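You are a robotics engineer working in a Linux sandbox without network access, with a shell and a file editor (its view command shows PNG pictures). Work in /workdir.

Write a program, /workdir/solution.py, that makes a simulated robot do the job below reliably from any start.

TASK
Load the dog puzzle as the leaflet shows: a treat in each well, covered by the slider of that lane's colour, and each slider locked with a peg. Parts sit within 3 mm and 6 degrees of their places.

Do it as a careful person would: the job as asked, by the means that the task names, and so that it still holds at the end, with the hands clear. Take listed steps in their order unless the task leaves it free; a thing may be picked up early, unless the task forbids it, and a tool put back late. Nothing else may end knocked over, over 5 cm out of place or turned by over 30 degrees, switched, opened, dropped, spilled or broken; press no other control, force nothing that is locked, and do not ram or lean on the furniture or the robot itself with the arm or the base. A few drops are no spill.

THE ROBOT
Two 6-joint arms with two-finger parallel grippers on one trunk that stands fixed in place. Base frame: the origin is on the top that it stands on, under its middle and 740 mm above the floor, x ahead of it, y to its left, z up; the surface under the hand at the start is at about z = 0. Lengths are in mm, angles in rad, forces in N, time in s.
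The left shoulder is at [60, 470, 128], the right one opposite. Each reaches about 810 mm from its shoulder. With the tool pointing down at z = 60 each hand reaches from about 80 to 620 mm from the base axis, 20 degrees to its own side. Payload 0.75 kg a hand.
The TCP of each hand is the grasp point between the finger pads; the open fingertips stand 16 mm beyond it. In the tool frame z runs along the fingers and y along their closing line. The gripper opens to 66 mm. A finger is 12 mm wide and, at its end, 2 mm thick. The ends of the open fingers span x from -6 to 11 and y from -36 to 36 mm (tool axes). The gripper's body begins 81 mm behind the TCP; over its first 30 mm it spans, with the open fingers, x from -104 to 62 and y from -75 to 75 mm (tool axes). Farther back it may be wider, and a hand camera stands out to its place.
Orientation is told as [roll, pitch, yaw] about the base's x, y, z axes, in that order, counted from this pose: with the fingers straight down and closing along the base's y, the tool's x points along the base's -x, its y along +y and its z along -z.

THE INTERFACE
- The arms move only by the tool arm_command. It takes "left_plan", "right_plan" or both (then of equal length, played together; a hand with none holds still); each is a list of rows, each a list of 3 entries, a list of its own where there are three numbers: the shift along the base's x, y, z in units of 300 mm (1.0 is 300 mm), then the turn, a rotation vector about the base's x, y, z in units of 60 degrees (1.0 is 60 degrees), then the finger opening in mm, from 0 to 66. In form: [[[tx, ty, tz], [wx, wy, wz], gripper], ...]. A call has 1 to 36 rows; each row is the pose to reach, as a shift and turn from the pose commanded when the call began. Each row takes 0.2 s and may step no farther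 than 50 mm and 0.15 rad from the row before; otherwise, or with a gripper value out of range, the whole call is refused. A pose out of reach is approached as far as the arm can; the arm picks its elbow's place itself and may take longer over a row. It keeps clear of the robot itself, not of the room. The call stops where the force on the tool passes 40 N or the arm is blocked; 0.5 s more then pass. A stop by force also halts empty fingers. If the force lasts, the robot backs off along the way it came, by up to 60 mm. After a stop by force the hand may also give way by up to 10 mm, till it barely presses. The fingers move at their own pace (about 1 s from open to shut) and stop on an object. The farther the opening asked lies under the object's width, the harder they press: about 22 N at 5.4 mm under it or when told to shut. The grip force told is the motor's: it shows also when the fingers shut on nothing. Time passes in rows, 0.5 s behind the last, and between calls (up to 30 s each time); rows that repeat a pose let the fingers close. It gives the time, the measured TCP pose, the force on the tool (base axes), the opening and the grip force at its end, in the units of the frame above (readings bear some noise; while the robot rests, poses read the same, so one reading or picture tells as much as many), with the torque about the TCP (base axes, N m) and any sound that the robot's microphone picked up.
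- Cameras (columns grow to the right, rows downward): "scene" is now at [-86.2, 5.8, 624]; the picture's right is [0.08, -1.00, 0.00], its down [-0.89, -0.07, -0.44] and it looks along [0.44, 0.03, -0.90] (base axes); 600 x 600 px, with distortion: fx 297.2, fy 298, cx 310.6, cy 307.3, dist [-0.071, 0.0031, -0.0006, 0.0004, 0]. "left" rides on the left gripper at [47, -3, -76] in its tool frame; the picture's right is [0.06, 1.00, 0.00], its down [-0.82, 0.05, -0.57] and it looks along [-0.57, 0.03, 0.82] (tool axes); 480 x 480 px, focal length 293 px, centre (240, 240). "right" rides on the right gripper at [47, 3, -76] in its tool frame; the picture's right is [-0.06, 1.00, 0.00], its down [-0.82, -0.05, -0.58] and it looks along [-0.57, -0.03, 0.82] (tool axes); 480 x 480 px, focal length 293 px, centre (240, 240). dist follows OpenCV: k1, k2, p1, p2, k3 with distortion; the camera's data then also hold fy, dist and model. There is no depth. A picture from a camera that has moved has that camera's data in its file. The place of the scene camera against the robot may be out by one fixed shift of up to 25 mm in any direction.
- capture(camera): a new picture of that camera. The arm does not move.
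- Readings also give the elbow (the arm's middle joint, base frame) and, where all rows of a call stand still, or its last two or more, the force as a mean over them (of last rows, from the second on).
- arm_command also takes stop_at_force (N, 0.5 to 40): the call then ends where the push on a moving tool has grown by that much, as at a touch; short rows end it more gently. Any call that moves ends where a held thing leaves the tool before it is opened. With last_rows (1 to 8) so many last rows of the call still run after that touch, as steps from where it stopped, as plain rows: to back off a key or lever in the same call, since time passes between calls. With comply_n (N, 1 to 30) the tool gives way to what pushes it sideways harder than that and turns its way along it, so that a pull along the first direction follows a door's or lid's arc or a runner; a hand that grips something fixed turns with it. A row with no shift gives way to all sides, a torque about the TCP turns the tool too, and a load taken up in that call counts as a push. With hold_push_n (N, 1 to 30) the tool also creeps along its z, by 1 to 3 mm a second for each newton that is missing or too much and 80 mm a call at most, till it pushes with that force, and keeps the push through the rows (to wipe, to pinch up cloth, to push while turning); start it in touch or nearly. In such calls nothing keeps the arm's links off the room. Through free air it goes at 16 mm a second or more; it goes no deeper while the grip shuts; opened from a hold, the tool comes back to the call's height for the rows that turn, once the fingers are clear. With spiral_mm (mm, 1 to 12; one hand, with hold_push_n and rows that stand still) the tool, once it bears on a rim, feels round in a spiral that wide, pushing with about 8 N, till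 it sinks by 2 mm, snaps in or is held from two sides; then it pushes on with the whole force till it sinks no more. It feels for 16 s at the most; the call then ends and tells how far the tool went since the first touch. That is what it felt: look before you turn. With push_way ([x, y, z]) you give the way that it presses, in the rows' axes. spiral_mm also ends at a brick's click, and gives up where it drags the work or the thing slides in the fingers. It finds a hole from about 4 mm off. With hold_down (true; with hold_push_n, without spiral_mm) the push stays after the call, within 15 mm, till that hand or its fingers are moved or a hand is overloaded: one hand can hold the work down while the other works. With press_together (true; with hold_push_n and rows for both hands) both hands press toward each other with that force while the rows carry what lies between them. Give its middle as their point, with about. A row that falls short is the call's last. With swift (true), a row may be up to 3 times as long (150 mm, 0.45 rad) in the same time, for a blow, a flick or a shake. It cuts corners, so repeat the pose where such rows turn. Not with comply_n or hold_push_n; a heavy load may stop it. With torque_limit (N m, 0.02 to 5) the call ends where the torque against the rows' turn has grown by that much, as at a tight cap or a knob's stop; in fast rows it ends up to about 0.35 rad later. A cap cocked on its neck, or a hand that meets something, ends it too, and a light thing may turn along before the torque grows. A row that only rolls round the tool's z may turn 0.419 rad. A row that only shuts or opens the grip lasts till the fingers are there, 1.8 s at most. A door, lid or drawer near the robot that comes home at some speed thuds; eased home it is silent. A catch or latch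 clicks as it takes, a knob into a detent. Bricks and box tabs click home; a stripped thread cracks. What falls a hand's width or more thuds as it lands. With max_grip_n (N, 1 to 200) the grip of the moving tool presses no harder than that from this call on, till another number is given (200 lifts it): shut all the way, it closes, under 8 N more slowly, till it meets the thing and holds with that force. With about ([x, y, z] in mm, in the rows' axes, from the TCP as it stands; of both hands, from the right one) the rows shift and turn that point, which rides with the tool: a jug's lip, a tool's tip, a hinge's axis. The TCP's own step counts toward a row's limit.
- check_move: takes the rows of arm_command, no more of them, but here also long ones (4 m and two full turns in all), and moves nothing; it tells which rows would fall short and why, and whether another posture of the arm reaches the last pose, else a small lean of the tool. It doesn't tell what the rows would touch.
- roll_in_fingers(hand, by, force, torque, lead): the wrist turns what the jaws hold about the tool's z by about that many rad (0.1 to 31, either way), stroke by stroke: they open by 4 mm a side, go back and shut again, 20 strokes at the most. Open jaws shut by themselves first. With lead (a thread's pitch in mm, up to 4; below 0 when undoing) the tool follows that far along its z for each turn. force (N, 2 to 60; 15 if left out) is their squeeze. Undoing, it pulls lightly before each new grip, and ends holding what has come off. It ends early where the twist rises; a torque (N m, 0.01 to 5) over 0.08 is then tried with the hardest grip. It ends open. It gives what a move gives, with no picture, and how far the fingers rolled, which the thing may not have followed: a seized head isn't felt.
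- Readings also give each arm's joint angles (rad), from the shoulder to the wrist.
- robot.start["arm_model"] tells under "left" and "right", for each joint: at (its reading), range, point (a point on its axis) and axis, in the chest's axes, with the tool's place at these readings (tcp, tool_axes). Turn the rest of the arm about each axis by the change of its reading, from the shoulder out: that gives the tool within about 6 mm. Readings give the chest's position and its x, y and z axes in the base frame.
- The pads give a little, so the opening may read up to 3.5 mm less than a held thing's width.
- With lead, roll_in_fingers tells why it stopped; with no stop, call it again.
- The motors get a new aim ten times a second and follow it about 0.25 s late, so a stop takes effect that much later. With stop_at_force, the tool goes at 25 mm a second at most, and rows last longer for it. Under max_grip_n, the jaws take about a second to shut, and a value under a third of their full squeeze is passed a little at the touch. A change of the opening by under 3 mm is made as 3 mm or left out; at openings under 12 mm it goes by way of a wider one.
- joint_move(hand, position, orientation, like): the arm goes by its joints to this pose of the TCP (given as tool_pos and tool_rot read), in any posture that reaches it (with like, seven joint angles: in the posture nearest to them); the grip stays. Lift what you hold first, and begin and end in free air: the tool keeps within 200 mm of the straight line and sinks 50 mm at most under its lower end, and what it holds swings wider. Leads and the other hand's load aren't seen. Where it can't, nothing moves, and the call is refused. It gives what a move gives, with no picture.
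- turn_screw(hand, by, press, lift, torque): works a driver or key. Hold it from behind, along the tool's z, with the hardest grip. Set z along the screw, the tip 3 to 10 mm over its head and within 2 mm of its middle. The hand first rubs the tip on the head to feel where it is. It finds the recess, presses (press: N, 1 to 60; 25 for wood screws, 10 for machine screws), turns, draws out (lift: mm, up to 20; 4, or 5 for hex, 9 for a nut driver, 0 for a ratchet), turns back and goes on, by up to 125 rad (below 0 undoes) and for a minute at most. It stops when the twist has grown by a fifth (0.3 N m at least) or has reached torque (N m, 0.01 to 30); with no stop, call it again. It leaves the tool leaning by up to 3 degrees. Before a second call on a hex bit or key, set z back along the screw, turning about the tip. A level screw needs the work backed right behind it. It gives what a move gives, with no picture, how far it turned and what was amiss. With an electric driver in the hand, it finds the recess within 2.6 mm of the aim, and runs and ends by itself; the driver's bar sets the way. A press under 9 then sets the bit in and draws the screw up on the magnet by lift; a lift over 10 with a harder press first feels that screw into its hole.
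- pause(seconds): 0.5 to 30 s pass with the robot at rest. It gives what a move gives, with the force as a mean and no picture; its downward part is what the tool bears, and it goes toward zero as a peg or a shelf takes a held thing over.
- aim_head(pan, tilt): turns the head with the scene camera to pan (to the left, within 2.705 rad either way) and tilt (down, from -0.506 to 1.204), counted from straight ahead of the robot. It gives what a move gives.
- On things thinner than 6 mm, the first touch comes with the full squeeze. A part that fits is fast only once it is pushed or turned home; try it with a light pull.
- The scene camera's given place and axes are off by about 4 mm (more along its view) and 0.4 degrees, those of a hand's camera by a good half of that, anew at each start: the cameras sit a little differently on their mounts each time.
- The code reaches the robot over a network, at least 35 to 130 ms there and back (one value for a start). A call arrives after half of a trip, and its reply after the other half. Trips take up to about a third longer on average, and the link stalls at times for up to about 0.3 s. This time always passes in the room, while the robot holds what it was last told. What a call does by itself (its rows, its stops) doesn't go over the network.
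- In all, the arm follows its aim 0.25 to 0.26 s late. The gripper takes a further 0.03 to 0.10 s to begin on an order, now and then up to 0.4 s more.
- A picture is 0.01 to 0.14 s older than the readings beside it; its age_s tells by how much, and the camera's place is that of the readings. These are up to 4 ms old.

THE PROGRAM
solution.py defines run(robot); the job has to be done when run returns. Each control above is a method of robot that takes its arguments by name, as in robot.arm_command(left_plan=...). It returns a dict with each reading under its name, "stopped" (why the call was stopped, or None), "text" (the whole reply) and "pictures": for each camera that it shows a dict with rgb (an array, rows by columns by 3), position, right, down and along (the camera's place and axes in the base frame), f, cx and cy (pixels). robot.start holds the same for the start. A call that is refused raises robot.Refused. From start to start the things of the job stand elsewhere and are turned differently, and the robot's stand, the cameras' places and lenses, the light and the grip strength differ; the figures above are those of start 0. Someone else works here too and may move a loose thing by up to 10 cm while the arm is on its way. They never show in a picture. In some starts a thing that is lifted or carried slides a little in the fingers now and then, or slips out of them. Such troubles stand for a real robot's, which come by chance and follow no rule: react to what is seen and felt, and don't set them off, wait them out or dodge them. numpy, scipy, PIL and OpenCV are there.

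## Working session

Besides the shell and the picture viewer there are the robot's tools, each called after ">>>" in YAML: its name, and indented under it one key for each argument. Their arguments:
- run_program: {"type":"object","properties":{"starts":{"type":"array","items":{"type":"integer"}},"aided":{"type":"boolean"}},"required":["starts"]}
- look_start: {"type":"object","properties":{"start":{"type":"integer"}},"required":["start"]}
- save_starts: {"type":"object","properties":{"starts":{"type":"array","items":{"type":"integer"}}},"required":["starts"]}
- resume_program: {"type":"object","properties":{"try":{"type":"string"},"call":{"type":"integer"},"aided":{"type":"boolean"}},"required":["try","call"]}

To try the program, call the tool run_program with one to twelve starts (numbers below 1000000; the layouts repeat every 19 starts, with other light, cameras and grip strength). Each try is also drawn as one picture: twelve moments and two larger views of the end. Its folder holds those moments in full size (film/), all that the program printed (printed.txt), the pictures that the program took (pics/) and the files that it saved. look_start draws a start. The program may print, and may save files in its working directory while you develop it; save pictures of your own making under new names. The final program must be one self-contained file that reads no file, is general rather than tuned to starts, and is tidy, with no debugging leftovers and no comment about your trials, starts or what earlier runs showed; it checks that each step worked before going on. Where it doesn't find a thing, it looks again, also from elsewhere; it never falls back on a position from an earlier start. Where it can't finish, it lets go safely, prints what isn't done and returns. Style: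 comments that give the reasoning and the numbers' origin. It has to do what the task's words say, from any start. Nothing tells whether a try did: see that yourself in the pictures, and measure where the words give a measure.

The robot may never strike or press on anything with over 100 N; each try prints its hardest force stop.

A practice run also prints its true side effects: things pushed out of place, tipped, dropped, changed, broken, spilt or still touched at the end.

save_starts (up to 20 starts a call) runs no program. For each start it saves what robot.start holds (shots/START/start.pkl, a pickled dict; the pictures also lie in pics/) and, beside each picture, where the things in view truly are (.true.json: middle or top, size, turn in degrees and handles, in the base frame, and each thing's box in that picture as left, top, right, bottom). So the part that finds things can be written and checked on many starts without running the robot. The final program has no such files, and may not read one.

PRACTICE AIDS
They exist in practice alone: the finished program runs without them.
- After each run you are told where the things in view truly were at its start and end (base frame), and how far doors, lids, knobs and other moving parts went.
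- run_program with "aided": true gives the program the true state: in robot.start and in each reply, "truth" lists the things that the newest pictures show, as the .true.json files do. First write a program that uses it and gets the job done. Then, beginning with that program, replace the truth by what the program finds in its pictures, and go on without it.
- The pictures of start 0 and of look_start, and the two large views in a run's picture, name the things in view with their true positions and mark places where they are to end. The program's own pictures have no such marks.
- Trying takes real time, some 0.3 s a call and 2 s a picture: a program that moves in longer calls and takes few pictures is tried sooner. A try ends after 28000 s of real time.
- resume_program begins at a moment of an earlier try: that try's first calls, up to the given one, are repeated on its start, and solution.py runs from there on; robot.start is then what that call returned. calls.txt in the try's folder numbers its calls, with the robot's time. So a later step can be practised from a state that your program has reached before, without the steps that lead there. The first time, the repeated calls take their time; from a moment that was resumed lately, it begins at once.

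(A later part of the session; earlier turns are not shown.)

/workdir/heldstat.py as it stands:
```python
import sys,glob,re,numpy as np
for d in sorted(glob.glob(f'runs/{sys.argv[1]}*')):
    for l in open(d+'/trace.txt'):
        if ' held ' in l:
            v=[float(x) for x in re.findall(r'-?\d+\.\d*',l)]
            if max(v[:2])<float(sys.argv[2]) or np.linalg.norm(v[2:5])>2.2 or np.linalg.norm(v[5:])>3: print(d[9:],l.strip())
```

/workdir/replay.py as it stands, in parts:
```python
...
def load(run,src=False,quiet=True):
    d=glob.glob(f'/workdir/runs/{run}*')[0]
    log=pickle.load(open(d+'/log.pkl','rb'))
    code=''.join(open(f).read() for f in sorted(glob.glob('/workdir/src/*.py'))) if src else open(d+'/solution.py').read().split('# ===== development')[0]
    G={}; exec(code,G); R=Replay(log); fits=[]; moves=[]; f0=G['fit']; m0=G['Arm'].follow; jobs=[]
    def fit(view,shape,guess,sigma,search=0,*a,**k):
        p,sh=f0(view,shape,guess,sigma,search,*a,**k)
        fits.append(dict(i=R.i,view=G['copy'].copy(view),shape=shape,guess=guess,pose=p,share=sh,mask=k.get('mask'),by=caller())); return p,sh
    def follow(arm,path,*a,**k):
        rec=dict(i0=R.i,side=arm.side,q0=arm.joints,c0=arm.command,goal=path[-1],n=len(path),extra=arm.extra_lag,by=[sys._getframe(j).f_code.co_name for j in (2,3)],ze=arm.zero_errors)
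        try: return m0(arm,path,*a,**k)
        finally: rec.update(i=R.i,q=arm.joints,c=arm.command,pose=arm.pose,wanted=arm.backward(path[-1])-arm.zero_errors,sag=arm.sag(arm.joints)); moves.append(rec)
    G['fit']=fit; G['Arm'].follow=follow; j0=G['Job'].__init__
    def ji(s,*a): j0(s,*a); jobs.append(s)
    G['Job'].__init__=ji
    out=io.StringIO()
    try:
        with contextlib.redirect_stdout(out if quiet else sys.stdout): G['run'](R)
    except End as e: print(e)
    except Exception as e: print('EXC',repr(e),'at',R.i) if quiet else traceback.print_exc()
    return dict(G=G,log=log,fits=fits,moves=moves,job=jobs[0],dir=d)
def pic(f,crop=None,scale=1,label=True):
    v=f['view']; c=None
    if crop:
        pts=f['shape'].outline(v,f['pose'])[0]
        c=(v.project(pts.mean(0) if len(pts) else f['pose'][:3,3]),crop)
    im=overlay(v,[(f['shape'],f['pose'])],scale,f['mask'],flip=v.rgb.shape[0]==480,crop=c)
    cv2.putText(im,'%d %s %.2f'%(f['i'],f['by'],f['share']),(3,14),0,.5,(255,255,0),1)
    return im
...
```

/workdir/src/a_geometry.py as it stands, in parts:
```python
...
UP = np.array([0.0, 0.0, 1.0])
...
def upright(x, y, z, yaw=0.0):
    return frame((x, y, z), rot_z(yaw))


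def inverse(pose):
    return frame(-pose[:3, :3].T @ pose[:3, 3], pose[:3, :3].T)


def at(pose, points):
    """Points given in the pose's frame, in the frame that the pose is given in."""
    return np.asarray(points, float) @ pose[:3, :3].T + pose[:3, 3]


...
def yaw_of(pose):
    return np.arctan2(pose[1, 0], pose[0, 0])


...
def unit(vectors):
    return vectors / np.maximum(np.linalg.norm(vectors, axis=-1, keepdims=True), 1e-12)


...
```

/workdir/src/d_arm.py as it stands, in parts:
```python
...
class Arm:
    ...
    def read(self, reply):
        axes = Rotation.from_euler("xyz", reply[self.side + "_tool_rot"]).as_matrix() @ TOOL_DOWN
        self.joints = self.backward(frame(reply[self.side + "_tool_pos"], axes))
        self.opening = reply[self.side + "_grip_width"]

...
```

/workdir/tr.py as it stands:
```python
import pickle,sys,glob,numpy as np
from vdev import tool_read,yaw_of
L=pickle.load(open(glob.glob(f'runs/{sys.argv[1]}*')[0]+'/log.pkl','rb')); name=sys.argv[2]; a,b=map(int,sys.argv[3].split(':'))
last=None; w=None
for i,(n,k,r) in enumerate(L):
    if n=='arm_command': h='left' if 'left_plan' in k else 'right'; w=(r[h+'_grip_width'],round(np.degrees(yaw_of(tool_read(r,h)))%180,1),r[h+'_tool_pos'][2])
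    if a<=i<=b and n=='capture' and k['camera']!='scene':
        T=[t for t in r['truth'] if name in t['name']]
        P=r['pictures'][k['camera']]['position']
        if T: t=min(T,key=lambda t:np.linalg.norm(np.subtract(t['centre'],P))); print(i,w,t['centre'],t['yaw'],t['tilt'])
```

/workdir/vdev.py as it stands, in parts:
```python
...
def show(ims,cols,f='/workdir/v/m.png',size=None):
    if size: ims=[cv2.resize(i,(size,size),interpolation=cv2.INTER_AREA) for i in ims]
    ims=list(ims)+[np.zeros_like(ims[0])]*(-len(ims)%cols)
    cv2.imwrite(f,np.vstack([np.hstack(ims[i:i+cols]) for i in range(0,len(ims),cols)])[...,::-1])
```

>>> run_program:
  starts: [9,10,15,18,2,22,23,25,27,36]
  aided: true

```text
start 9: the program ran to its end; ended at 494 s after 465 calls; force stops 0; side effects: none; picture: runs/012_start9/film.png
truly, at the start (base frame, mm): dog puzzle board middle [218.0, 27.0, 24.0], turned -29.0 degrees; liver treat middle [276.0, 428.0, 13.0], turned -102.0 degrees; red slider middle [408.0, -326.0, 17.0], turned -149.0 degrees; bone peg middle [420.0, 406.0, 41.0], turned -20.0 degrees; liver treat middle [278.0, 368.0, 13.0], turned -82.0 degrees; yellow slider middle [417.0, -228.0, 17.0], turned 131.0 degrees; bone peg middle [397.0, 345.0, 41.0], turned -20.0 degrees; liver treat middle [281.0, 308.0, 13.0], turned -62.0 degrees; blue slider middle [183.0, -210.0, 17.0], turned -66.0 degrees; bone peg middle [374.0, 284.0, 41.0], turned -20.0 degrees; peg block middle [397.0, 345.0, 11.0], turned -110.0 degrees; treat dish middle [278.0, 368.0, 5.0], turned -87.0 degrees; leaflet middle [596.0, 92.0, 133.0], turned -91.0 degrees
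truly, at the end (base frame, mm): dog puzzle board middle [218.0, 27.0, 24.0], turned -29.0 degrees; red slider middle [169.0, 97.0, 51.0], turned -102.0 degrees; bone peg middle [150.0, 64.0, 48.0], turned -29.0 degrees; yellow slider middle [237.0, 60.0, 51.0], turned 167.0 degrees; bone peg middle [286.0, -10.0, 48.0], turned -28.0 degrees; blue slider middle [306.0, 23.0, 51.0], turned -54.0 degrees; bone peg middle [218.0, 27.0, 48.0], turned -28.0 degrees; treat dish middle [278.0, 368.0, 5.0], turned -87.0 degrees; peg block middle [396.0, 342.0, 11.0], turned -110.0 degrees; potted coleus middle [650.0, -469.0, 136.0], turned -90.0 degrees
232 SETBACK slider in the yellow lane the slider would not go in
332 SETBACK slider in the red lane the slider would not go in

start 10: the program ran to its end; ended at 396 s after 341 calls; force stops 0; side effects: none; picture: runs/012_start10/film.png
truly, at the start (base frame, mm): dog puzzle board middle [273.0, -3.0, 24.0], turned -164.0 degrees; liver treat middle [196.0, 348.0, 13.0], turned -114.0 degrees; red slider middle [465.0, -384.0, 17.0], turned 84.0 degrees; bone peg middle [403.0, 346.0, 41.0], turned 0.0 degrees; liver treat middle [186.0, 289.0, 13.0], turned -94.0 degrees; yellow slider middle [332.0, -166.0, 17.0], turned 168.0 degrees; bone peg middle [403.0, 281.0, 41.0], turned 0.0 degrees; liver treat middle [177.0, 230.0, 13.0], turned -74.0 degrees; blue slider middle [157.0, -308.0, 17.0], turned -28.0 degrees; bone peg middle [402.0, 216.0, 41.0], turned 0.0 degrees; leaflet middle [547.0, 7.0, 133.0], turned -92.0 degrees; peg block middle [403.0, 281.0, 11.0], turned -90.0 degrees; treat dish middle [186.0, 289.0, 5.0], turned -99.0 degrees; potted coleus middle [650.0, -519.0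, 136.0], turned -90.0 degrees
truly, at the end (base frame, mm): dog puzzle board middle [273.0, -3.0, 24.0], turned -164.0 degrees; red slider middle [360.0, -18.0, 51.0], turned 169.0 degrees; bone peg middle [348.0, 18.0, 48.0], turned 16.0 degrees; yellow slider middle [285.0, -39.0, 51.0], turned -137.0 degrees; bone peg middle [273.0, -3.0, 48.0], turned 16.0 degrees; blue slider middle [209.0, -60.0, 51.0], turned 17.0 degrees; bone peg middle [198.0, -24.0, 48.0], turned -164.0 degrees; treat dish middle [186.0, 289.0, 5.0], turned -99.0 degrees; peg block middle [403.0, 281.0, 11.0], turned -91.0 degrees; potted coleus middle [650.0, -519.0, 136.0], turned -90.0 degrees

start 15: the program ran to its end; ended at 417 s after 366 calls; force stops 0; side effects: none; picture: runs/012_start15/film.png
truly, at the start (base frame, mm): dog puzzle board middle [235.0, -17.0, 24.0], turned -134.0 degrees; liver treat middle [81.0, 313.0, 13.0], turned -76.0 degrees; red slider middle [370.0, -440.0, 17.0], turned 139.0 degrees; bone peg middle [375.0, 366.0, 41.0], turned -20.0 degrees; liver treat middle [110.0, 260.0, 13.0], turned -56.0 degrees; yellow slider middle [457.0, -194.0, 17.0], turned -175.0 degrees; bone peg middle [353.0, 305.0, 41.0], turned -20.0 degrees; liver treat middle [139.0, 208.0, 13.0], turned -36.0 degrees; blue slider middle [263.0, -253.0, 17.0], turned -20.0 degrees; bone peg middle [330.0, 244.0, 41.0], turned -20.0 degrees; leaflet middle [562.0, 81.0, 133.0], turned -84.0 degrees; peg block middle [353.0, 305.0, 11.0], turned -110.0 degrees; treat dish middle [110.0, 260.0, 5.0], turned -61.0 degrees; potted coleus middle [600.0, -519.0, 136.0], turned -90.0 degrees
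truly, at the end (base frame, mm): dog puzzle board middle [235.0, -17.0, 24.0], turned -134.0 degrees; red slider middle [317.0, 13.0, 51.0], turned -141.0 degrees; bone peg middle [180.0, -72.0, 48.0], turned -135.0 degrees; yellow slider middle [262.0, -43.0, 51.0], turned -94.0 degrees; bone peg middle [235.0, -16.0, 48.0], turned -134.0 degrees; blue slider middle [208.0, -98.0, 51.0], turned 70.0 degrees; bone peg middle [289.0, 39.0, 48.0], turned -134.0 degrees; peg block middle [353.0, 305.0, 11.0], turned -110.0 degrees; potted coleus middle [600.0, -519.0, 136.0], turned -90.0 degrees; treat dish middle [110.0, 260.0, 5.0], turned -61.0 degrees

start 18: the program ran to its end; ended at 398 s after 344 calls; force stops 0; side effects: none; picture: runs/012_start18/film.png
truly, at the start (base frame, mm): dog puzzle board middle [236.0, 32.0, 24.0], turned -1.0 degrees; liver treat middle [249.0, 357.0, 13.0], turned -92.0 degrees; red slider middle [357.0, -312.0, 17.0], turned -98.0 degrees; bone peg middle [469.0, 424.0, 41.0], turned -3.0 degrees; liver treat middle [262.0, 299.0, 13.0], turned -72.0 degrees; yellow slider middle [312.0, -159.0, 17.0], turned 109.0 degrees; bone peg middle [466.0, 360.0, 41.0], turned -3.0 degrees; liver treat middle [276.0, 241.0, 13.0], turned -52.0 degrees; blue slider middle [167.0, -265.0, 17.0], turned -113.0 degrees; bone peg middle [462.0, 295.0, 41.0], turned -3.0 degrees; treat dish middle [262.0, 299.0, 5.0], turned -77.0 degrees; leaflet middle [583.0, 27.0, 133.0], turned -85.0 degrees; peg block middle [466.0, 360.0, 11.0], turned -93.0 degrees
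truly, at the end (base frame, mm): dog puzzle board middle [236.0, 32.0, 24.0], turned -1.0 degrees; red slider middle [157.0, 71.0, 51.0], turned -54.0 degrees; bone peg middle [314.0, 31.0, 48.0], turned -1.0 degrees; yellow slider middle [235.0, 70.0, 51.0], turned 142.0 degrees; bone peg middle [235.0, 32.0, 48.0], turned -1.0 degrees; blue slider middle [316.0, 69.0, 51.0], turned -119.0 degrees; bone peg middle [157.0, 33.0, 48.0], turned 179.0 degrees; treat dish middle [262.0, 299.0, 5.0], turned -77.0 degrees; peg block middle [465.0, 360.0, 11.0], turned -93.0 degrees; potted coleus middle [650.0, -469.0, 136.0], turned -90.0 degrees

start 2: the program ran to its end; ended at 503 s after 415 calls; force stops 0; side effects: none; picture: runs/012_start2/film.png
truly, at the start (base frame, mm): dog puzzle board middle [330.0, 101.0, 24.0], turned 77.0 degrees; liver treat middle [241.0, 477.0, 13.0], turned -99.0 degrees; red slider middle [315.0, -308.0, 17.0], turned 40.0 degrees; bone peg middle [371.0, 440.0, 41.0], turned 5.0 degrees; liver treat middle [247.0, 417.0, 13.0], turned -79.0 degrees; yellow slider middle [344.0, -186.0, 17.0], turned 49.0 degrees; bone peg middle [377.0, 375.0, 41.0], turned 5.0 degrees; liver treat middle [253.0, 358.0, 13.0], turned -59.0 degrees; blue slider middle [171.0, -75.0, 17.0], turned -84.0 degrees; bone peg middle [383.0, 310.0, 41.0], turned 5.0 degrees; peg block middle [377.0, 375.0, 11.0], turned -85.0 degrees; treat dish middle [247.0, 417.0, 5.0], turned -84.0 degrees; leaflet middle [582.0, 209.0, 133.0], turned -86.0 degrees
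truly, at the end (base frame, mm): dog puzzle board middle [330.0, 101.0, 24.0], turned 77.0 degrees; red slider middle [275.0, 35.0, 51.0], turned 48.0 degrees; bone peg middle [348.0, 176.0, 48.0], turned -103.0 degrees; yellow slider middle [292.0, 108.0, 51.0], turned 144.0 degrees; bone peg middle [330.0, 100.0, 48.0], turned -103.0 degrees; blue slider middle [310.0, 184.0, 51.0], turned -34.0 degrees; bone peg middle [312.0, 25.0, 48.0], turned -103.0 degrees; treat dish middle [247.0, 417.0, 5.0], turned -84.0 degrees; peg block middle [377.0, 375.0, 11.0], turned -85.0 degrees; potted coleus middle [650.0, -419.0, 136.0], turned -90.0 degrees; leaflet middle [582.0, 209.0, 133.0], turned -86.0 degrees
222 SETBACK slider in the yellow lane the slider is no longer there
229 SETBACK slider in the yellow lane the slider is not where it seemed to be

start 22: the program ran to its end; ended at 423 s after 363 calls; force stops 0; side effects: none; picture: runs/012_start22/film.png
truly, at the start (base frame, mm): dog puzzle board middle [271.0, 53.0, 24.0], turned 32.0 degrees; liver treat middle [270.0, 385.0, 13.0], turned -132.0 degrees; red slider middle [594.0, -257.0, 17.0], turned 128.0 degrees; bone peg middle [368.0, 379.0, 41.0], turned 2.0 degrees; liver treat middle [243.0, 332.0, 13.0], turned -112.0 degrees; yellow slider middle [482.0, -159.0, 17.0], turned 102.0 degrees; bone peg middle [370.0, 314.0, 41.0], turned 2.0 degrees; liver treat middle [216.0, 278.0, 13.0], turned -92.0 degrees; blue slider middle [238.0, -215.0, 17.0], turned -41.0 degrees; bone peg middle [372.0, 249.0, 41.0], turned 2.0 degrees; peg block middle [370.0, 314.0, 11.0], turned -88.0 degrees; treat dish middle [243.0, 332.0, 5.0], turned -117.0 degrees; leaflet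 middle [610.0, 131.0, 133.0], turned -88.0 degrees
truly, at the end (base frame, mm): dog puzzle board middle [271.0, 53.0, 24.0], turned 32.0 degrees; red slider middle [183.0, 44.0, 51.0], turned -138.0 degrees; bone peg middle [205.0, 12.0, 48.0], turned -148.0 degrees; yellow slider middle [250.0, 85.0, 51.0], turned -175.0 degrees; bone peg middle [338.0, 94.0, 48.0], turned 31.0 degrees; blue slider middle [318.0, 127.0, 51.0], turned 35.0 degrees; bone peg middle [271.0, 53.0, 48.0], turned -148.0 degrees; treat dish middle [243.0, 332.0, 5.0], turned -117.0 degrees; peg block middle [370.0, 313.0, 11.0], turned -88.0 degrees; potted coleus middle [650.0, -469.0, 136.0], turned -90.0 degrees
266 SETBACK peg in the red lane the peg is no longer there

start 23: the program ran to its end; ended at 511 s after 417 calls; force stops 0; side effects: none; picture: runs/012_start23/film.png
truly, at the start (base frame, mm): dog puzzle board middle [241.0, 104.0, 24.0], turned -140.0 degrees; liver treat middle [276.0, 464.0, 13.0], turned -100.0 degrees; red slider middle [438.0, -288.0, 17.0], turned -54.0 degrees; bone peg middle [425.0, 461.0, 41.0], turned 11.0 degrees; liver treat middle [281.0, 404.0, 13.0], turned -80.0 degrees; yellow slider middle [406.0, -93.0, 17.0], turned -19.0 degrees; bone peg middle [437.0, 397.0, 41.0], turned 11.0 degrees; liver treat middle [286.0, 344.0, 13.0], turned -60.0 degrees; blue slider middle [231.0, -128.0, 17.0], turned 109.0 degrees; bone peg middle [450.0, 333.0, 41.0], turned 11.0 degrees; leaflet middle [610.0, 50.0, 133.0], turned -94.0 degrees; treat dish middle [281.0, 404.0, 5.0], turned -85.0 degrees; peg block middle [437.0, 397.0, 11.0], turned -79.0 degrees
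truly, at the end (base frame, mm): dog puzzle board middle [241.0, 104.0, 24.0], turned -140.0 degrees; red slider middle [326.0, 125.0, 51.0], turned 13.0 degrees; bone peg middle [240.0, 103.0, 48.0], turned -140.0 degrees; yellow slider middle [266.0, 75.0, 51.0], turned 30.0 degrees; bone peg middle [180.0, 54.0, 48.0], turned -140.0 degrees; blue slider middle [206.0, 25.0, 51.0], turned 171.0 degrees; bone peg middle [300.0, 153.0, 48.0], turned -140.0 degrees; treat dish middle [281.0, 404.0, 5.0], turned -85.0 degrees; peg block middle [436.0, 397.0, 11.0], turned -79.0 degrees; potted coleus middle [650.0, -419.0, 136.0], turned -90.0 degrees
172 SETBACK slider in the yellow lane the slider is no longer there

start 25: the program ran to its end; ended at 414 s after 382 calls; force stops 0; side effects: none; picture: runs/012_start25/film.png
truly, at the start (base frame, mm): dog puzzle board middle [146.0, -27.0, 24.0], turned -88.0 degrees; liver treat middle [245.0, 382.0, 13.0], turned -94.0 degrees; red slider middle [197.0, -416.0, 17.0], turned 104.0 degrees; bone peg middle [395.0, 377.0, 41.0], turned -14.0 degrees; liver treat middle [257.0, 323.0, 13.0], turned -74.0 degrees; yellow slider middle [370.0, -80.0, 17.0], turned 4.0 degrees; bone peg middle [379.0, 314.0, 41.0], turned -14.0 degrees; liver treat middle [269.0, 264.0, 13.0], turned -54.0 degrees; blue slider middle [194.0, -231.0, 17.0], turned -171.0 degrees; bone peg middle [362.0, 251.0, 41.0], turned -14.0 degrees; peg block middle [379.0, 314.0, 11.0], turned -104.0 degrees; leaflet middle [554.0, -26.0, 133.0], turned -92.0 degrees; treat dish middle [257.0, 323.0, 5.0], turned -79.0 degrees
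truly, at the end (base frame, mm): dog puzzle board middle [146.0, -27.0, 24.0], turned -88.0 degrees; red slider middle [181.0, 53.0, 51.0], turned -108.0 degrees; bone peg middle [146.0, -28.0, 48.0], turned -88.0 degrees; yellow slider middle [185.0, -27.0, 51.0], turned 29.0 degrees; bone peg middle [150.0, -105.0, 48.0], turned -88.0 degrees; blue slider middle [188.0, -105.0, 51.0], turned 143.0 degrees; bone peg middle [142.0, 51.0, 48.0], turned -87.0 degrees; treat dish middle [257.0, 323.0, 5.0], turned -79.0 degrees; peg block middle [379.0, 312.0, 11.0], turned -105.0 degrees; potted coleus middle [600.0, -519.0, 136.0], turned -90.0 degrees

start 27: the program ran to its end; ended at 423 s after 374 calls; force stops 0; side effects: none; picture: runs/012_start27/film.png
truly, at the start (base frame, mm): dog puzzle board middle [245.0, 58.0, 24.0], turned -100.0 degrees; liver treat middle [296.0, 382.0, 13.0], turned -139.0 degrees; red slider middle [214.0, -304.0, 17.0], turned 85.0 degrees; bone peg middle [457.0, 355.0, 41.0], turned -1.0 degrees; liver treat middle [262.0, 332.0, 13.0], turned -119.0 degrees; yellow slider middle [378.0, -128.0, 17.0], turned 12.0 degrees; bone peg middle [456.0, 290.0, 41.0], turned -1.0 degrees; liver treat middle [228.0, 282.0, 13.0], turned -99.0 degrees; blue slider middle [164.0, -164.0, 17.0], turned -139.0 degrees; bone peg middle [455.0, 225.0, 41.0], turned -1.0 degrees; peg block middle [456.0, 290.0, 11.0], turned -91.0 degrees; treat dish middle [262.0, 332.0, 5.0], turned -124.0 degrees; leaflet middle [632.0, -23.0, 133.0], turned -92.0 degrees
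truly, at the end (base frame, mm): dog puzzle board middle [245.0, 58.0, 24.0], turned -100.0 degrees; red slider middle [297.0, 129.0, 51.0], turned -148.0 degrees; bone peg middle [231.0, -18.0, 48.0], turned -100.0 degrees; yellow slider middle [282.0, 50.0, 51.0], turned 11.0 degrees; bone peg middle [245.0, 58.0, 48.0], turned -100.0 degrees; blue slider middle [268.0, -26.0, 51.0], turned -175.0 degrees; bone peg middle [259.0, 135.0, 48.0], turned -100.0 degrees; treat dish middle [262.0, 332.0, 5.0], turned -124.0 degrees; peg block middle [456.0, 290.0, 11.0], turned -91.0 degrees; potted coleus middle [650.0, -469.0, 136.0], turned -90.0 degrees

start 36: the program ran to its end; ended at 373 s after 338 calls; force stops 0; side effects: none; picture: runs/012_start36/film.png
truly, at the start (base frame, mm): dog puzzle board middle [223.0, 23.0, 24.0], turned 173.0 degrees; liver treat middle [223.0, 306.0, 13.0], turned -92.0 degrees; red slider middle [291.0, -323.0, 17.0], turned 157.0 degrees; bone peg middle [360.0, 353.0, 41.0], turned -3.0 degrees; liver treat middle [236.0, 247.0, 13.0], turned -72.0 degrees; yellow slider middle [225.0, -185.0, 17.0], turned -71.0 degrees; bone peg middle [357.0, 288.0, 41.0], turned -3.0 degrees; liver treat middle [250.0, 188.0, 13.0], turned -52.0 degrees; blue slider middle [126.0, -313.0, 17.0], turned -4.0 degrees; bone peg middle [353.0, 223.0, 41.0], turned -3.0 degrees; leaflet middle [549.0, 79.0, 133.0], turned -84.0 degrees; treat dish middle [236.0, 247.0, 5.0], turned -77.0 degrees; peg block middle [357.0, 288.0, 11.0], turned -93.0 degrees
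truly, at the end (base frame, mm): dog puzzle board middle [223.0, 23.0, 24.0], turned 173.0 degrees; red slider middle [297.0, -25.0, 51.0], turned -160.0 degrees; bone peg middle [300.0, 13.0, 48.0], turned -7.0 degrees; yellow slider middle [219.0, -15.0, 51.0], turned -60.0 degrees; bone peg middle [223.0, 23.0, 48.0], turned -7.0 degrees; blue slider middle [142.0, -6.0, 51.0], turned -31.0 degrees; bone peg middle [146.0, 32.0, 48.0], turned -8.0 degrees; peg block middle [357.0, 288.0, 11.0], turned -93.0 degrees; treat dish middle [236.0, 247.0, 5.0], turned -77.0 degrees; potted coleus middle [600.0, -519.0, 136.0], turned -90.0 degrees
```

```bash
cd /workdir && cat > score.py <<'E'
"""score.py RUN : each part's last true pose in the board's frame, from the aided log"""
import pickle,sys,glob,numpy as np
for d in sorted(glob.glob(f'runs/{sys.argv[1]}*')):
    L=pickle.load(open(d+'/log.pkl','rb')); last={}
    for n,k,r in L:
        if n!='capture' or 'truth' not in r: continue
        B=[t for t in r['truth'] if 'board' in t['name']]
        if not B: continue
        B=B[0]; a=np.radians(B['yaw']); R=np.array([[np.cos(a),np.sin(a)],[-np.sin(a),np.cos(a)]])
        for t in r['truth']:
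            p=R@(np.array(t['centre'][:2])-B['centre'][:2]); lane=int(np.clip(round(p[0]/78),-1,1))
            for kind,y,z,per in (('treat',37.1,21,90),('slider',37.1,51,0),('peg',0,48,180)):
                if t['name'].endswith(kind) and abs(p[0])<125 and abs(p[1])<80 and t['centre'][2]<z+4:
                    last[kind,lane]=(np.hypot(p[0]-78*lane,p[1]-y),abs((t['yaw']-B['yaw']+per/2)%per-per/2) if per else 0)
    print(d[5:],' | '.join(kind+' '+' '.join('%.1f/%d'%last.get((kind,l),(99,99)) for l in (-1,0,1)) for kind in ('treat','slider','peg')))
E
python3 score.py 012; sed -n '/^1[89][0-9] /p;/^2[0-5][0-9] /p' runs/012_start9/trace.txt; python3 tr.py 012_start9 'yellow slider' 175:260; python3 heldstat.py 012 0.0
```

```text
012_start10 treat 1.8/0 1.4/0 1.9/0 | slider 2.0/0 1.8/0 0.8/0 | peg 0.5/0 0.0/0 0.5/0
012_start15 treat 1.6/0 1.4/2 2.6/2 | slider 1.2/0 0.4/0 1.0/0 | peg 0.2/0 1.0/0 1.4/1
012_start18 treat 0.9/2 1.1/2 1.3/0 | slider 1.7/0 1.9/0 1.9/0 | peg 1.1/0 1.0/0 0.4/0
012_start2 treat 1.4/1 1.2/1 0.7/0 | slider 2.1/0 2.3/0 1.9/0 | peg 0.5/0 1.0/0 1.1/0
012_start22 treat 0.9/0 1.7/0 0.5/1 | slider 2.4/0 1.4/0 1.3/0 | peg 0.4/0 0.0/0 0.9/1
012_start23 treat 2.7/1 2.6/0 1.8/0 | slider 1.6/0 1.3/0 1.0/0 | peg 1.4/0 1.4/0 1.3/0
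012_start25 treat 1.6/1 0.3/0 2.6/1 | slider 1.0/0 2.3/0 2.6/0 | peg 1.3/1 1.0/0 1.3/0
012_start27 treat 0.6/1 0.7/1 1.2/5 | slider 2.0/0 1.6/0 0.7/0 | peg 0.5/0 0.0/0 0.9/0
012_start36 treat 0.3/0 0.6/5 1.1/1 | slider 2.0/0 1.3/0 1.9/0 | peg 0.6/0 0.0/0 0.7/1
012_start9 treat 0.4/1 1.1/0 0.4/1 | slider 1.3/0 1.2/0 2.3/0 | peg 0.8/0 0.0/1 0.8/1
185    held slider 0.97 0.97 [-0.17 -0.34  0.07] [-0.72  0.39 -0.  ]
190    held slider 0.79 0.80 [ 0.33 -0.31  0.38] [-0.75 -0.83  0.  ]
193    held slider 0.82 0.83 [-0.34  0.52  0.18] [1.09 0.94 0.  ]
197    lower slider short 3.9 tip [ 0.04 -1.65  8.97]
198    lower slider short 7.9 tip [ 2.62 -1.67  6.84]
202    held slider 0.47 0.84 [ 0.38 -0.2  -0.47] [-0.    4.2  -0.04]
204    held slider 0.49 0.86 [-0.11 -0.27  0.02] [-0.26  5.53 -0.05]
208    lower slider short 3.5 tip [ 0.26 -0.83  8.83]
209    lower slider short 8.8 tip [ 2.22 -2.15  7.8 ]
213    held slider 0.43 0.78 [ 0.28 -0.23 -0.61] [-0.3   6.63 -0.05]
216    held slider 0.40 0.86 [-0.15 -0.18 -0.05] [-0.3   8.06 -0.05]
219    lower slider short 3.0 tip [ 0.1  -1.61  7.94]
220    lower slider short 7.4 tip [ 2.42 -2.66  6.43]
224    held slider 0.48 0.92 [ 0.05 -0.3  -0.79] [-0.29 10.21 -0.04]
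227    held slider 0.49 0.90 [-0.42 -0.25 -0.03] [-0.42 11.6  -0.05]
231    lower slider short 2.5 tip [-0.37 -0.26  7.52]
232    lower slider short 8.5 tip [ 1.33 -1.86  7.51]
232 SETBACK slider in the yellow lane the slider would not go in
241    held slider 0.47 0.95 [-0.07 -0.24 -0.78] [-0.55 11.16 -0.06]
243    held slider 0.45 0.84 [-0.25 -0.29 -0.33] [-0.78 11.98 -0.08]
249    lower slider short 2.5 tip [0.5  0.36 7.58]
250    lower slider short 2.4 tip [1.72 1.17 1.36]
254    check slider in the yellow lane share 0.75 [ 0.31 -0.28  0.52] [-0.02  0.1   0.  ]
257    check slider in the yellow lane share 0.83 [ 0.22 -0.07 -0.41] [ 0.04  0.01 -0.  ]
177 (40.0, np.float64(25.1), 65.6) [417.0, -228.0, 17.0] 131.0 0
179 (40.0, np.float64(25.1), 29.1) [417.0, -228.0, 17.0] 131.0 0
185 (15.0, np.float64(25.1), 64.3) [417.0, -230.0, 52.0] 131.0 0
190 (15.0, np.float64(117.5), 103.7) [208.0, 2.0, 90.0] -137.0 1
193 (15.0, np.float64(117.1), 74.8) [208.0, 3.0, 62.0] -137.0 1
202 (15.0, np.float64(117.3), 104.0) [209.0, 4.0, 91.0] -137.0 6
204 (15.0, np.float64(117.2), 72.6) [208.0, 3.0, 60.0] -137.0 2
213 (15.0, np.float64(117.2), 105.8) [208.0, 3.0, 93.0] -137.0 3
216 (15.0, np.float64(117.4), 75.4) [208.0, 4.0, 62.0] -136.0 2
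224 (15.0, np.float64(117.2), 105.7) [209.0, 4.0, 93.0] -137.0 5
227 (15.0, np.float64(117.0), 73.9) [209.0, 3.0, 61.0] -137.0 3
241 (15.0, np.float64(117.3), 106.3) [207.0, 3.0, 93.0] -137.0 2
243 (15.0, np.float64(116.6), 75.8) [207.0, 3.0, 63.0] -137.0 2
254 (28.5, np.float64(117.4), 69.8) [238.0, 60.0, 51.0] 168.0 1
257 (27.8, np.float64(117.4), 115.1) [237.0, 60.0, 51.0] 167.0 0
start15 119    held treat 0.09 0.21 [-6.48  0.05 -1.13] [-0.    0.05  0.  ]
start18 161    held slider 0.88 0.91 [ 1.96  0.02 -1.68] [-0.14 -2.57 -0.  ]
start18 169    held slider 0.99 0.99 [ 1.65  0.15 -1.53] [ 0.   -1.19 -0.  ]
start18 235    held slider 0.70 0.69 [1.26 0.55 1.6 ] [ 0.21 -3.11  0.  ]
start2 115    held treat 0.17 0.35 [-2.67 -0.19 -0.16] [ 0.   -0.02 -0.  ]
start22 242    held slider 1.00 1.00 [ 1.87 -0.21 -1.24] [-0.35 -0.74  0.  ]
start23 252    held slider 0.96 0.94 [ 1.94 -0.05 -2.82] [-0.27 -1.12  0.  ]
start25 58    held treat 0.31 0.28 [ 1.02 -0.22  2.17] [ 0.  -6.5 -0. ]
start25 105    held treat 0.22 0.34 [-3.53  0.06 -1.02] [ 0.    0.81 -0.  ]
start27 54    held treat 0.31 0.45 [-3.55 -0.02 -0.82] [-0.    0.49  0.  ]
start27 117    held treat 0.47 0.36 [ 0.22 -0.04  1.16] [ 0.   -4.61  0.  ]
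start9 46    held treat 0.03 0.34 [-4.12  0.12 -0.64] [ 0.   -0.48 -0.  ]
start9 103    held treat 0.32 0.28 [-2.59 -0.14 -0.23] [-0.   -0.07  0.  ]
start9 156    held slider 0.80 0.81 [ 0.41 -0.12 -0.48] [0.1  3.87 0.  ]
start9 158    held slider 0.92 0.92 [ 0.48 -0.12 -0.58] [ 0.12  3.88 -0.  ]
start9 202    held slider 0.47 0.84 [ 0.38 -0.2  -0.47] [-0.    4.2  -0.04]
start9 204    held slider 0.49 0.86 [-0.11 -0.27  0.02] [-0.26  5.53 -0.05]
start9 213    held slider 0.43 0.78 [ 0.28 -0.23 -0.61] [-0.3   6.63 -0.05]
start9 216    held slider 0.40 0.86 [-0.15 -0.18 -0.05] [-0.3   8.06 -0.05]
start9 224    held slider 0.48 0.92 [ 0.05 -0.3  -0.79] [-0.29 10.21 -0.04]
start9 227    held slider 0.49 0.90 [-0.42 -0.25 -0.03] [-0.42 11.6  -0.05]
start9 241    held slider 0.47 0.95 [-0.07 -0.24 -0.78] [-0.55 11.16 -0.06]
start9 243    held slider 0.45 0.84 [-0.25 -0.29 -0.33] [-0.78 11.98 -0.08]
start9 305    held slider 0.77 0.77 [ 0.4  -0.18 -0.83] [ 0.26  3.07 -0.  ]
start9 307    held slider 0.90 0.90 [ 0.36 -0.05 -0.81] [0.59 3.29 0.  ]
start9 321    held slider 0.87 0.87 [ 0.47 -0.11 -1.21] [ 0.36  4.48 -0.  ]
start9 327    held slider 0.86 0.85 [ 0.37 -0.13 -1.15] [ 0.44  4.95 -0.  ]
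start9 341    held slider 0.92 0.92 [ 0.37 -0.08 -1.36] [ 0.22  5.64 -0.  ]
start9 344    held slider 0.86 0.90 [ 0.41 -0.11 -1.38] [ 0.24  5.55 -0.  ]
start9 352    held slider 0.90 0.91 [ 0.25 -0.05 -1.28] [0.39 6.45 0.  ]
start9 355    held slider 0.88 0.89 [ 0.35 -0.05 -1.41] [ 0.5   6.19 -0.  ]
start9 363    held slider 0.95 0.93 [ 0.28 -0.04 -1.53] [ 0.52  7.06 -0.  ]
start9 366    held slider 0.87 0.89 [ 0.21 -0.07 -1.45] [0.44 7.31 0.  ]
```

```bash
cd /workdir && cat > t16.py <<'E'
from replay import *
import multiprocessing as mp
def one(d):
    D=load(d+'/'); G=D['G']; F=D['fits']; out=[]
    by={}
    for f in F: by.setdefault(f['i'],[]).append(f)
    for i,fs in by.items():
        H=[f for f in fs if f['by']=='sight_load']; B=[f for f in fs if f['by']=='sight_board']
        if not(H and B): continue
        T=D['log'][i][2]['truth']; tb=[t for t in T if 'board' in t['name']][0]
        sh=H[0]['shape']; kind={'liver':'treat','bone':'peg'}.get(sh.colour,'slider')
        c=np.array([0,0,{'treat':8.5,'peg':36,'slider':16.5}[kind]])
        p=G['at'](H[0]['pose'],c); t=min((t for t in T if t['name'].endswith(kind)),key=lambda t:np.linalg.norm(t['centre']-p),default=None)
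        if t is None: continue
        TB=G['upright'](*tb['centre'][:2],0,np.radians(tb['yaw']))
        out.append(dict(run=d,i=i,kind=kind,c=c,truth=np.array(t['centre']),TB=TB,board=B[0]['pose'],bshare=B[0]['share'],guess=H[0]['guess'],pose=H[0]['pose'],share=H[0]['share'],cam=H[0]['view'].pose,tilt=t['tilt']))
    return out
if __name__=='__main__':
    runs=[os.path.basename(d) for d in sorted(glob.glob('runs/012_start*'))]
    with mp.Pool(2) as P: R=sum(P.map(one,runs),[])
    pickle.dump(R,open('aim012.pkl','wb'))
E
sed -i "s#d=glob.glob(f'/workdir/runs/{run}\*')\[0\]#d=glob.glob(f'/workdir/runs/{run}*')[0] if run[-1]!='/' else '/workdir/runs/'+run[:-1]#" replay.py; time OMP_NUM_THREADS=1 python3 t16.py; cat > t17.py <<'E'
from vdev import *
R=pickle.load(open('aim012.pkl','rb'))
for kind in ('treat','slider','peg'):
    S=[r for r in R if r['kind']==kind and r['share']>0.5 or r['kind']==kind=='treat']
    for name in ('guess','pose'):
        E={}
        for r in S:
            est=at(inverse(r['board']),at(r[name],r['c'])); 
            # lane-wise truth: position of the part less the truth of the nearest station, free of the board's yaw rounding
            tr=at(inverse(upright(*r['TB'][:2,3],0,yaw_of(r['board']))),r['truth'])
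            e=r['board'][:3,:3]@(est-tr)
            f=unit(r['cam'][:3,2]*[1,1,0]); E.setdefault(r['run'],[]).append([e@f,e@np.cross(UP,f),e[2]])
        A=np.vstack(list(E.values())); print(kind,name,len(A),'mean(fwd,left,up)',A.mean(0),'sd',A.std(0),'| per run fwd',np.array([np.mean(v,0)[0] for v in E.values()]).round(1),'z',np.array([np.mean(v,0)[2] for v in E.values()]).round(1))
E
python3 t17.py
```

```text
Shell command timed out.
Tool interaction exceeded 880.0 seconds.
```

```bash

```

```text
(no output)
```

```bash
cd /workdir && pkill -f t16.py; python3 - <<'E'
s=open('t16.py').read()
s=s[:s.index("if __name__")]+"pickle.dump(one(sys.argv[1]),open('cache/aim_%s.pkl'%sys.argv[1],'wb'))\n"
open('t16.py','w').write(s.replace('import multiprocessing as mp\n',''))
E
mkdir -p cache; ls t17.py; time (ls runs | grep '^012' | OMP_NUM_THREADS=1 OPENBLAS_NUM_THREADS=1 timeout 500 xargs -P2 -n1 python3 t16.py)
```

```text
ls: cannot access 't17.py': No such file or directory

real	1m33.012s
user	2m52.254s
sys	0m3.461s
```

```bash
cd /workdir && cat > t17.py <<'E'
from vdev import *
R=sum((pickle.load(open(f,'rb')) for f in sorted(glob.glob('cache/aim_012*'))),[])
for kind in ('treat','slider','peg'):
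    S=[r for r in R if r['kind']==kind and (r['share']>0.5 or kind=='treat')]
    for name in ('guess','pose'):
        E={}
        for r in S:
            est=at(inverse(r['board']),at(r[name],r['c'])); 
            tr=at(inverse(upright(*r['TB'][:2,3],0,yaw_of(r['board']))),r['truth'])
            e=r['board'][:3,:3]@(est-tr)
            f=unit(r['cam'][:3,2]*[1,1,0]); E.setdefault(r['run'],[]).append([e@f,e@np.cross(UP,f),e[2]])
        A=np.vstack(list(E.values())); print(kind,name,len(A),'mean(fwd,left,up)',A.mean(0),'sd',A.std(0),'| per run fwd',np.array([np.mean(v,0)[0] for v in E.values()]).round(1),'z',np.array([np.mean(v,0)[2] for v in E.values()]).round(1))
E
timeout 100 python3 t17.py
```

```text
treat guess 62 mean(fwd,left,up) [-0.03  0.06  0.55] sd [1.05 0.7  0.92] | per run fwd [-0.2 -0.1  0.6  0.2  0.4  0.  -0.4  1.2 -0.5 -1.6] z [ 0.6  0.3 -0.1  1.4  1.3  0.3  0.3 -0.1  1.6  0.1]
treat pose 62 mean(fwd,left,up) [-0.07  0.03  0.34] sd [0.97 0.7  0.85] | per run fwd [-0.2  0.5  0.8 -0.5 -0.2 -0.2 -0.6  1.1 -0.8 -0.5] z [ 0.4  0.6 -0.5  1.   0.8  0.3 -0.  -0.2  0.9  0.2]
slider guess 82 mean(fwd,left,up) [0.16 0.03 0.47] sd [0.76 0.83 0.57] | per run fwd [-0.1 -0.   0.7  1.2  0.3  0.5 -0.9 -0.3 -0.3  0.1] z [0.8 0.5 0.7 0.5 0.5 0.7 0.6 0.2 0.5 0.3]
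slider pose 82 mean(fwd,left,up) [-0.31 -0.03  0.96] sd [0.81 0.85 0.52] | per run fwd [-1.2  0.4  0.2  0.3 -0.7 -0.  -0.1 -0.1  0.1 -0.9] z [1.3 1.2 0.4 1.1 0.9 1.3 0.5 1.1 0.9 0.9]
peg guess 66 mean(fwd,left,up) [ 0.19  0.22 -1.18] sd [0.67 1.13 0.83] | per run fwd [-0.   0.2  0.2 -0.1 -0.3  0.4  0.2  1.3  0.8 -0.7] z [-1.  -1.2 -0.8 -1.2 -2.2 -0.7 -0.8 -2.  -1.1 -0.9]
peg pose 66 mean(fwd,left,up) [-0.11  0.31 -0.67] sd [0.45 1.07 0.76] | per run fwd [ 0.  -0.1 -0.2 -0.3 -0.2 -0.6 -0.1  0.7  0.1 -0.2] z [-0.6 -0.5 -0.3 -0.5 -1.4 -0.7 -0.5 -1.5 -0.4 -0.6]
```

```bash
cd /workdir && cat > shares.py <<'E'
from replay import *
D=load(sys.argv[1]+'/'); best={}
for f in D['fits']:
    sh=f['shape']; sh=getattr(sh,'shape',sh)
    kind={'liver':'treat','bone':'peg','red':'slider','yellow':'slider','blue':'slider'}.get(getattr(sh,'colour',None),type(sh).__name__)
    k=(f['i'],f['by'],kind); best[k]=max(best.get(k,0),f['share'])
pickle.dump(best,open('cache/sh_%s.pkl'%sys.argv[1],'wb'))
E
cat > shares2.py <<'E'
import pickle,glob,sys,numpy as np
A={}
for f in glob.glob('cache/sh_%s*'%sys.argv[1]):
    for (i,by,kind),s in pickle.load(open(f,'rb')).items(): A.setdefault((by,kind),[]).append((s,f.split('start')[1][:-4],i))
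for k,v in sorted(A.items()): v.sort(); print(k,len(v),'median %.2f'%v[len(v)//2][0],' '.join('%.2f(%s:%d)'%x for x in v[:7]))
E
ls runs | grep '^012' | OMP_NUM_THREADS=1 OPENBLAS_NUM_THREADS=1 timeout 500 xargs -P2 -n1 python3 shares.py; python3 shares2.py 012;  CROP=70 timeout 100 python3 replay.py 012_start22/ 255:275 sight_part
```

```text
('measure_mount', 'Fingers') 80 median 0.95 0.67(25:11) 0.68(22:7) 0.71(10:21) 0.78(36:14) 0.79(25:22) 0.80(18:14) 0.81(27:21)
('sight_board', 'Board') 343 median 0.88 0.48(36:121) 0.52(15:51) 0.54(10:48) 0.55(23:50) 0.56(9:327) 0.56(10:82) 0.56(23:82)
('sight_board_roughly', 'Board') 80 median 0.90 0.82(36:12) 0.83(22:26) 0.83(27:24) 0.83(27:15) 0.83(10:12) 0.85(23:12) 0.85(25:11)
('sight_load', 'peg') 96 median 1.00 0.59(23:402) 0.67(10:258) 0.71(2:400) 0.76(23:332) 0.76(2:362) 0.76(23:365) 0.77(10:256)
('sight_load', 'slider') 126 median 0.90 0.61(18:233) 0.62(27:178) 0.65(18:200) 0.65(23:219) 0.66(27:250) 0.68(25:242) 0.70(18:235)
('sight_load', 'treat') 92 median 0.64 0.11(9:73) 0.21(15:85) 0.21(15:119) 0.22(36:51) 0.25(23:50) 0.25(23:82) 0.31(25:58)
('sight_part', 'peg') 93 median 0.97 0.34(22:266) 0.51(18:320) 0.52(22:275) 0.63(36:247) 0.67(25:358) 0.68(25:319) 0.68(10:245)
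('sight_part', 'slider') 113 median 0.97 0.00(2:222) 0.00(2:229) 0.00(23:172) 0.63(27:239) 0.69(15:136) 0.72(23:185) 0.78(22:231)
('sight_part', 'treat') 90 median 0.98 0.75(25:129) 0.83(9:61) 0.84(15:104) 0.84(15:101) 0.84(23:66) 0.85(9:30) 0.85(9:58)
('sight_seated', 'TreatTop') 30 median 0.83 0.58(36:128) 0.61(23:61) 0.61(23:89) 0.61(36:64) 0.67(2:94) 0.69(23:122) 0.75(2:124)
('sight_seated', 'peg') 30 median 0.97 0.84(10:339) 0.90(25:309) 0.91(23:346) 0.92(23:414) 0.93(36:273) 0.93(10:269) 0.93(25:344)
('sight_seated', 'slider') 65 median 0.75 0.57(25:260) 0.57(2:187) 0.58(23:163) 0.60(36:234) 0.62(25:218) 0.62(15:233) 0.62(22:255)
('spot_board', 'Board') 112 median 0.88 0.67(2:379) 0.73(2:344) 0.73(36:305) 0.74(10:304) 0.75(25:348) 0.76(9:438) 0.76(15:302)
```

View /workdir/v/m.png

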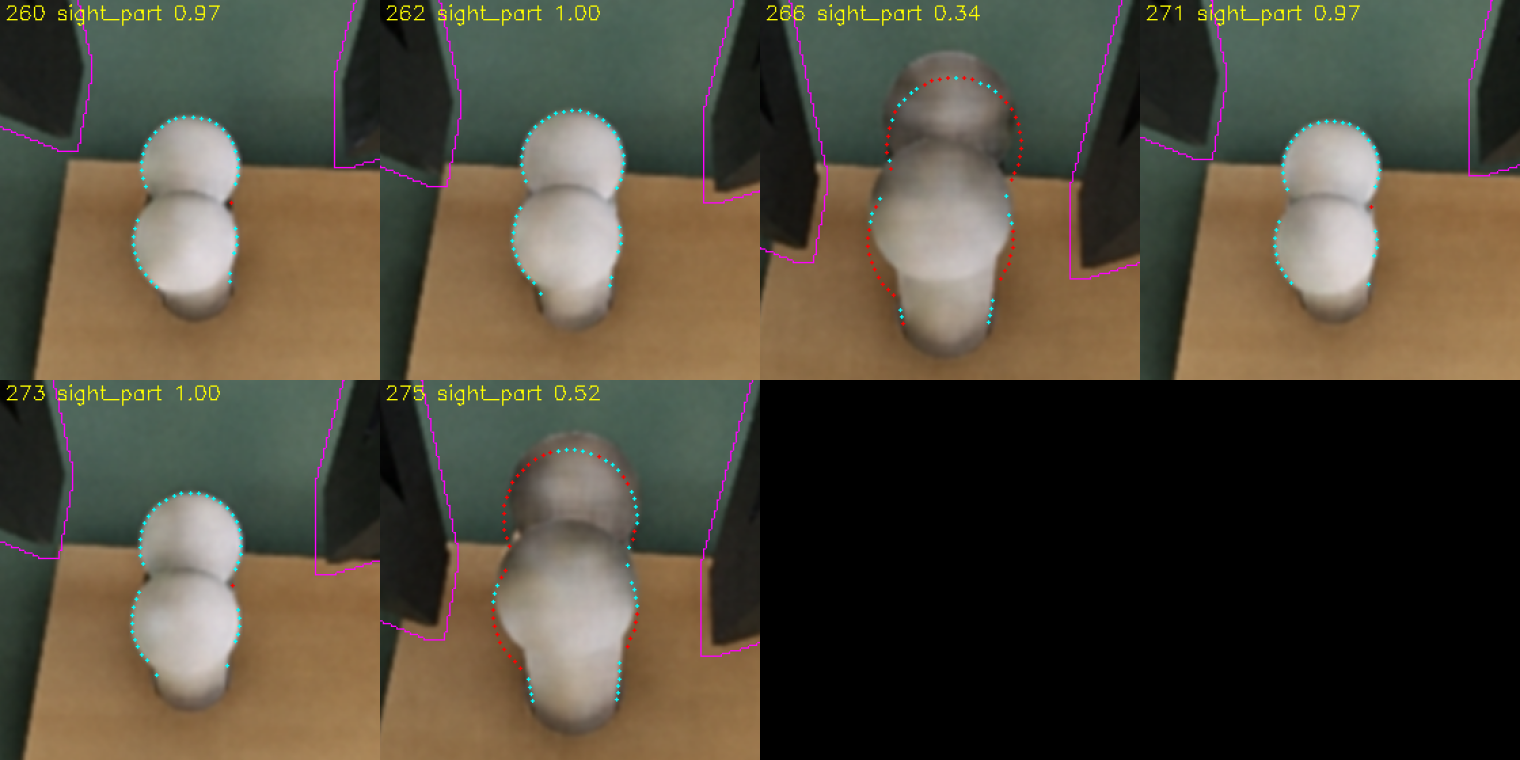

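```bash
cd /workdir && cat > pick_pics.py <<'E'
"""pick_pics.py by crop RUN:i ... : overlays of chosen fits"""
from replay import *
by,crop=sys.argv[1],int(sys.argv[2]); ims=[]; cache={}
for a in sys.argv[3:]:
    run,i=a.split(':')
    if run not in cache: cache[run]=load(run+'/',bool(os.environ.get('SRC')))['fits']
    F=[f for f in cache[run] if f['i']==int(i) and by in f['by']]
    if F: ims.append(pic(max(F,key=lambda f:f['share']),crop or None,2 if crop else 1))
show(ims,min(3,len(ims)),size=400)
E
rm -f v/m.png; OMP_NUM_THREADS=1 timeout 300 python3 pick_pics.py sight_board 0 012_start36:121 012_start15:51 012_start10:48; ls v/m.png
```

```text
v/m.png
```

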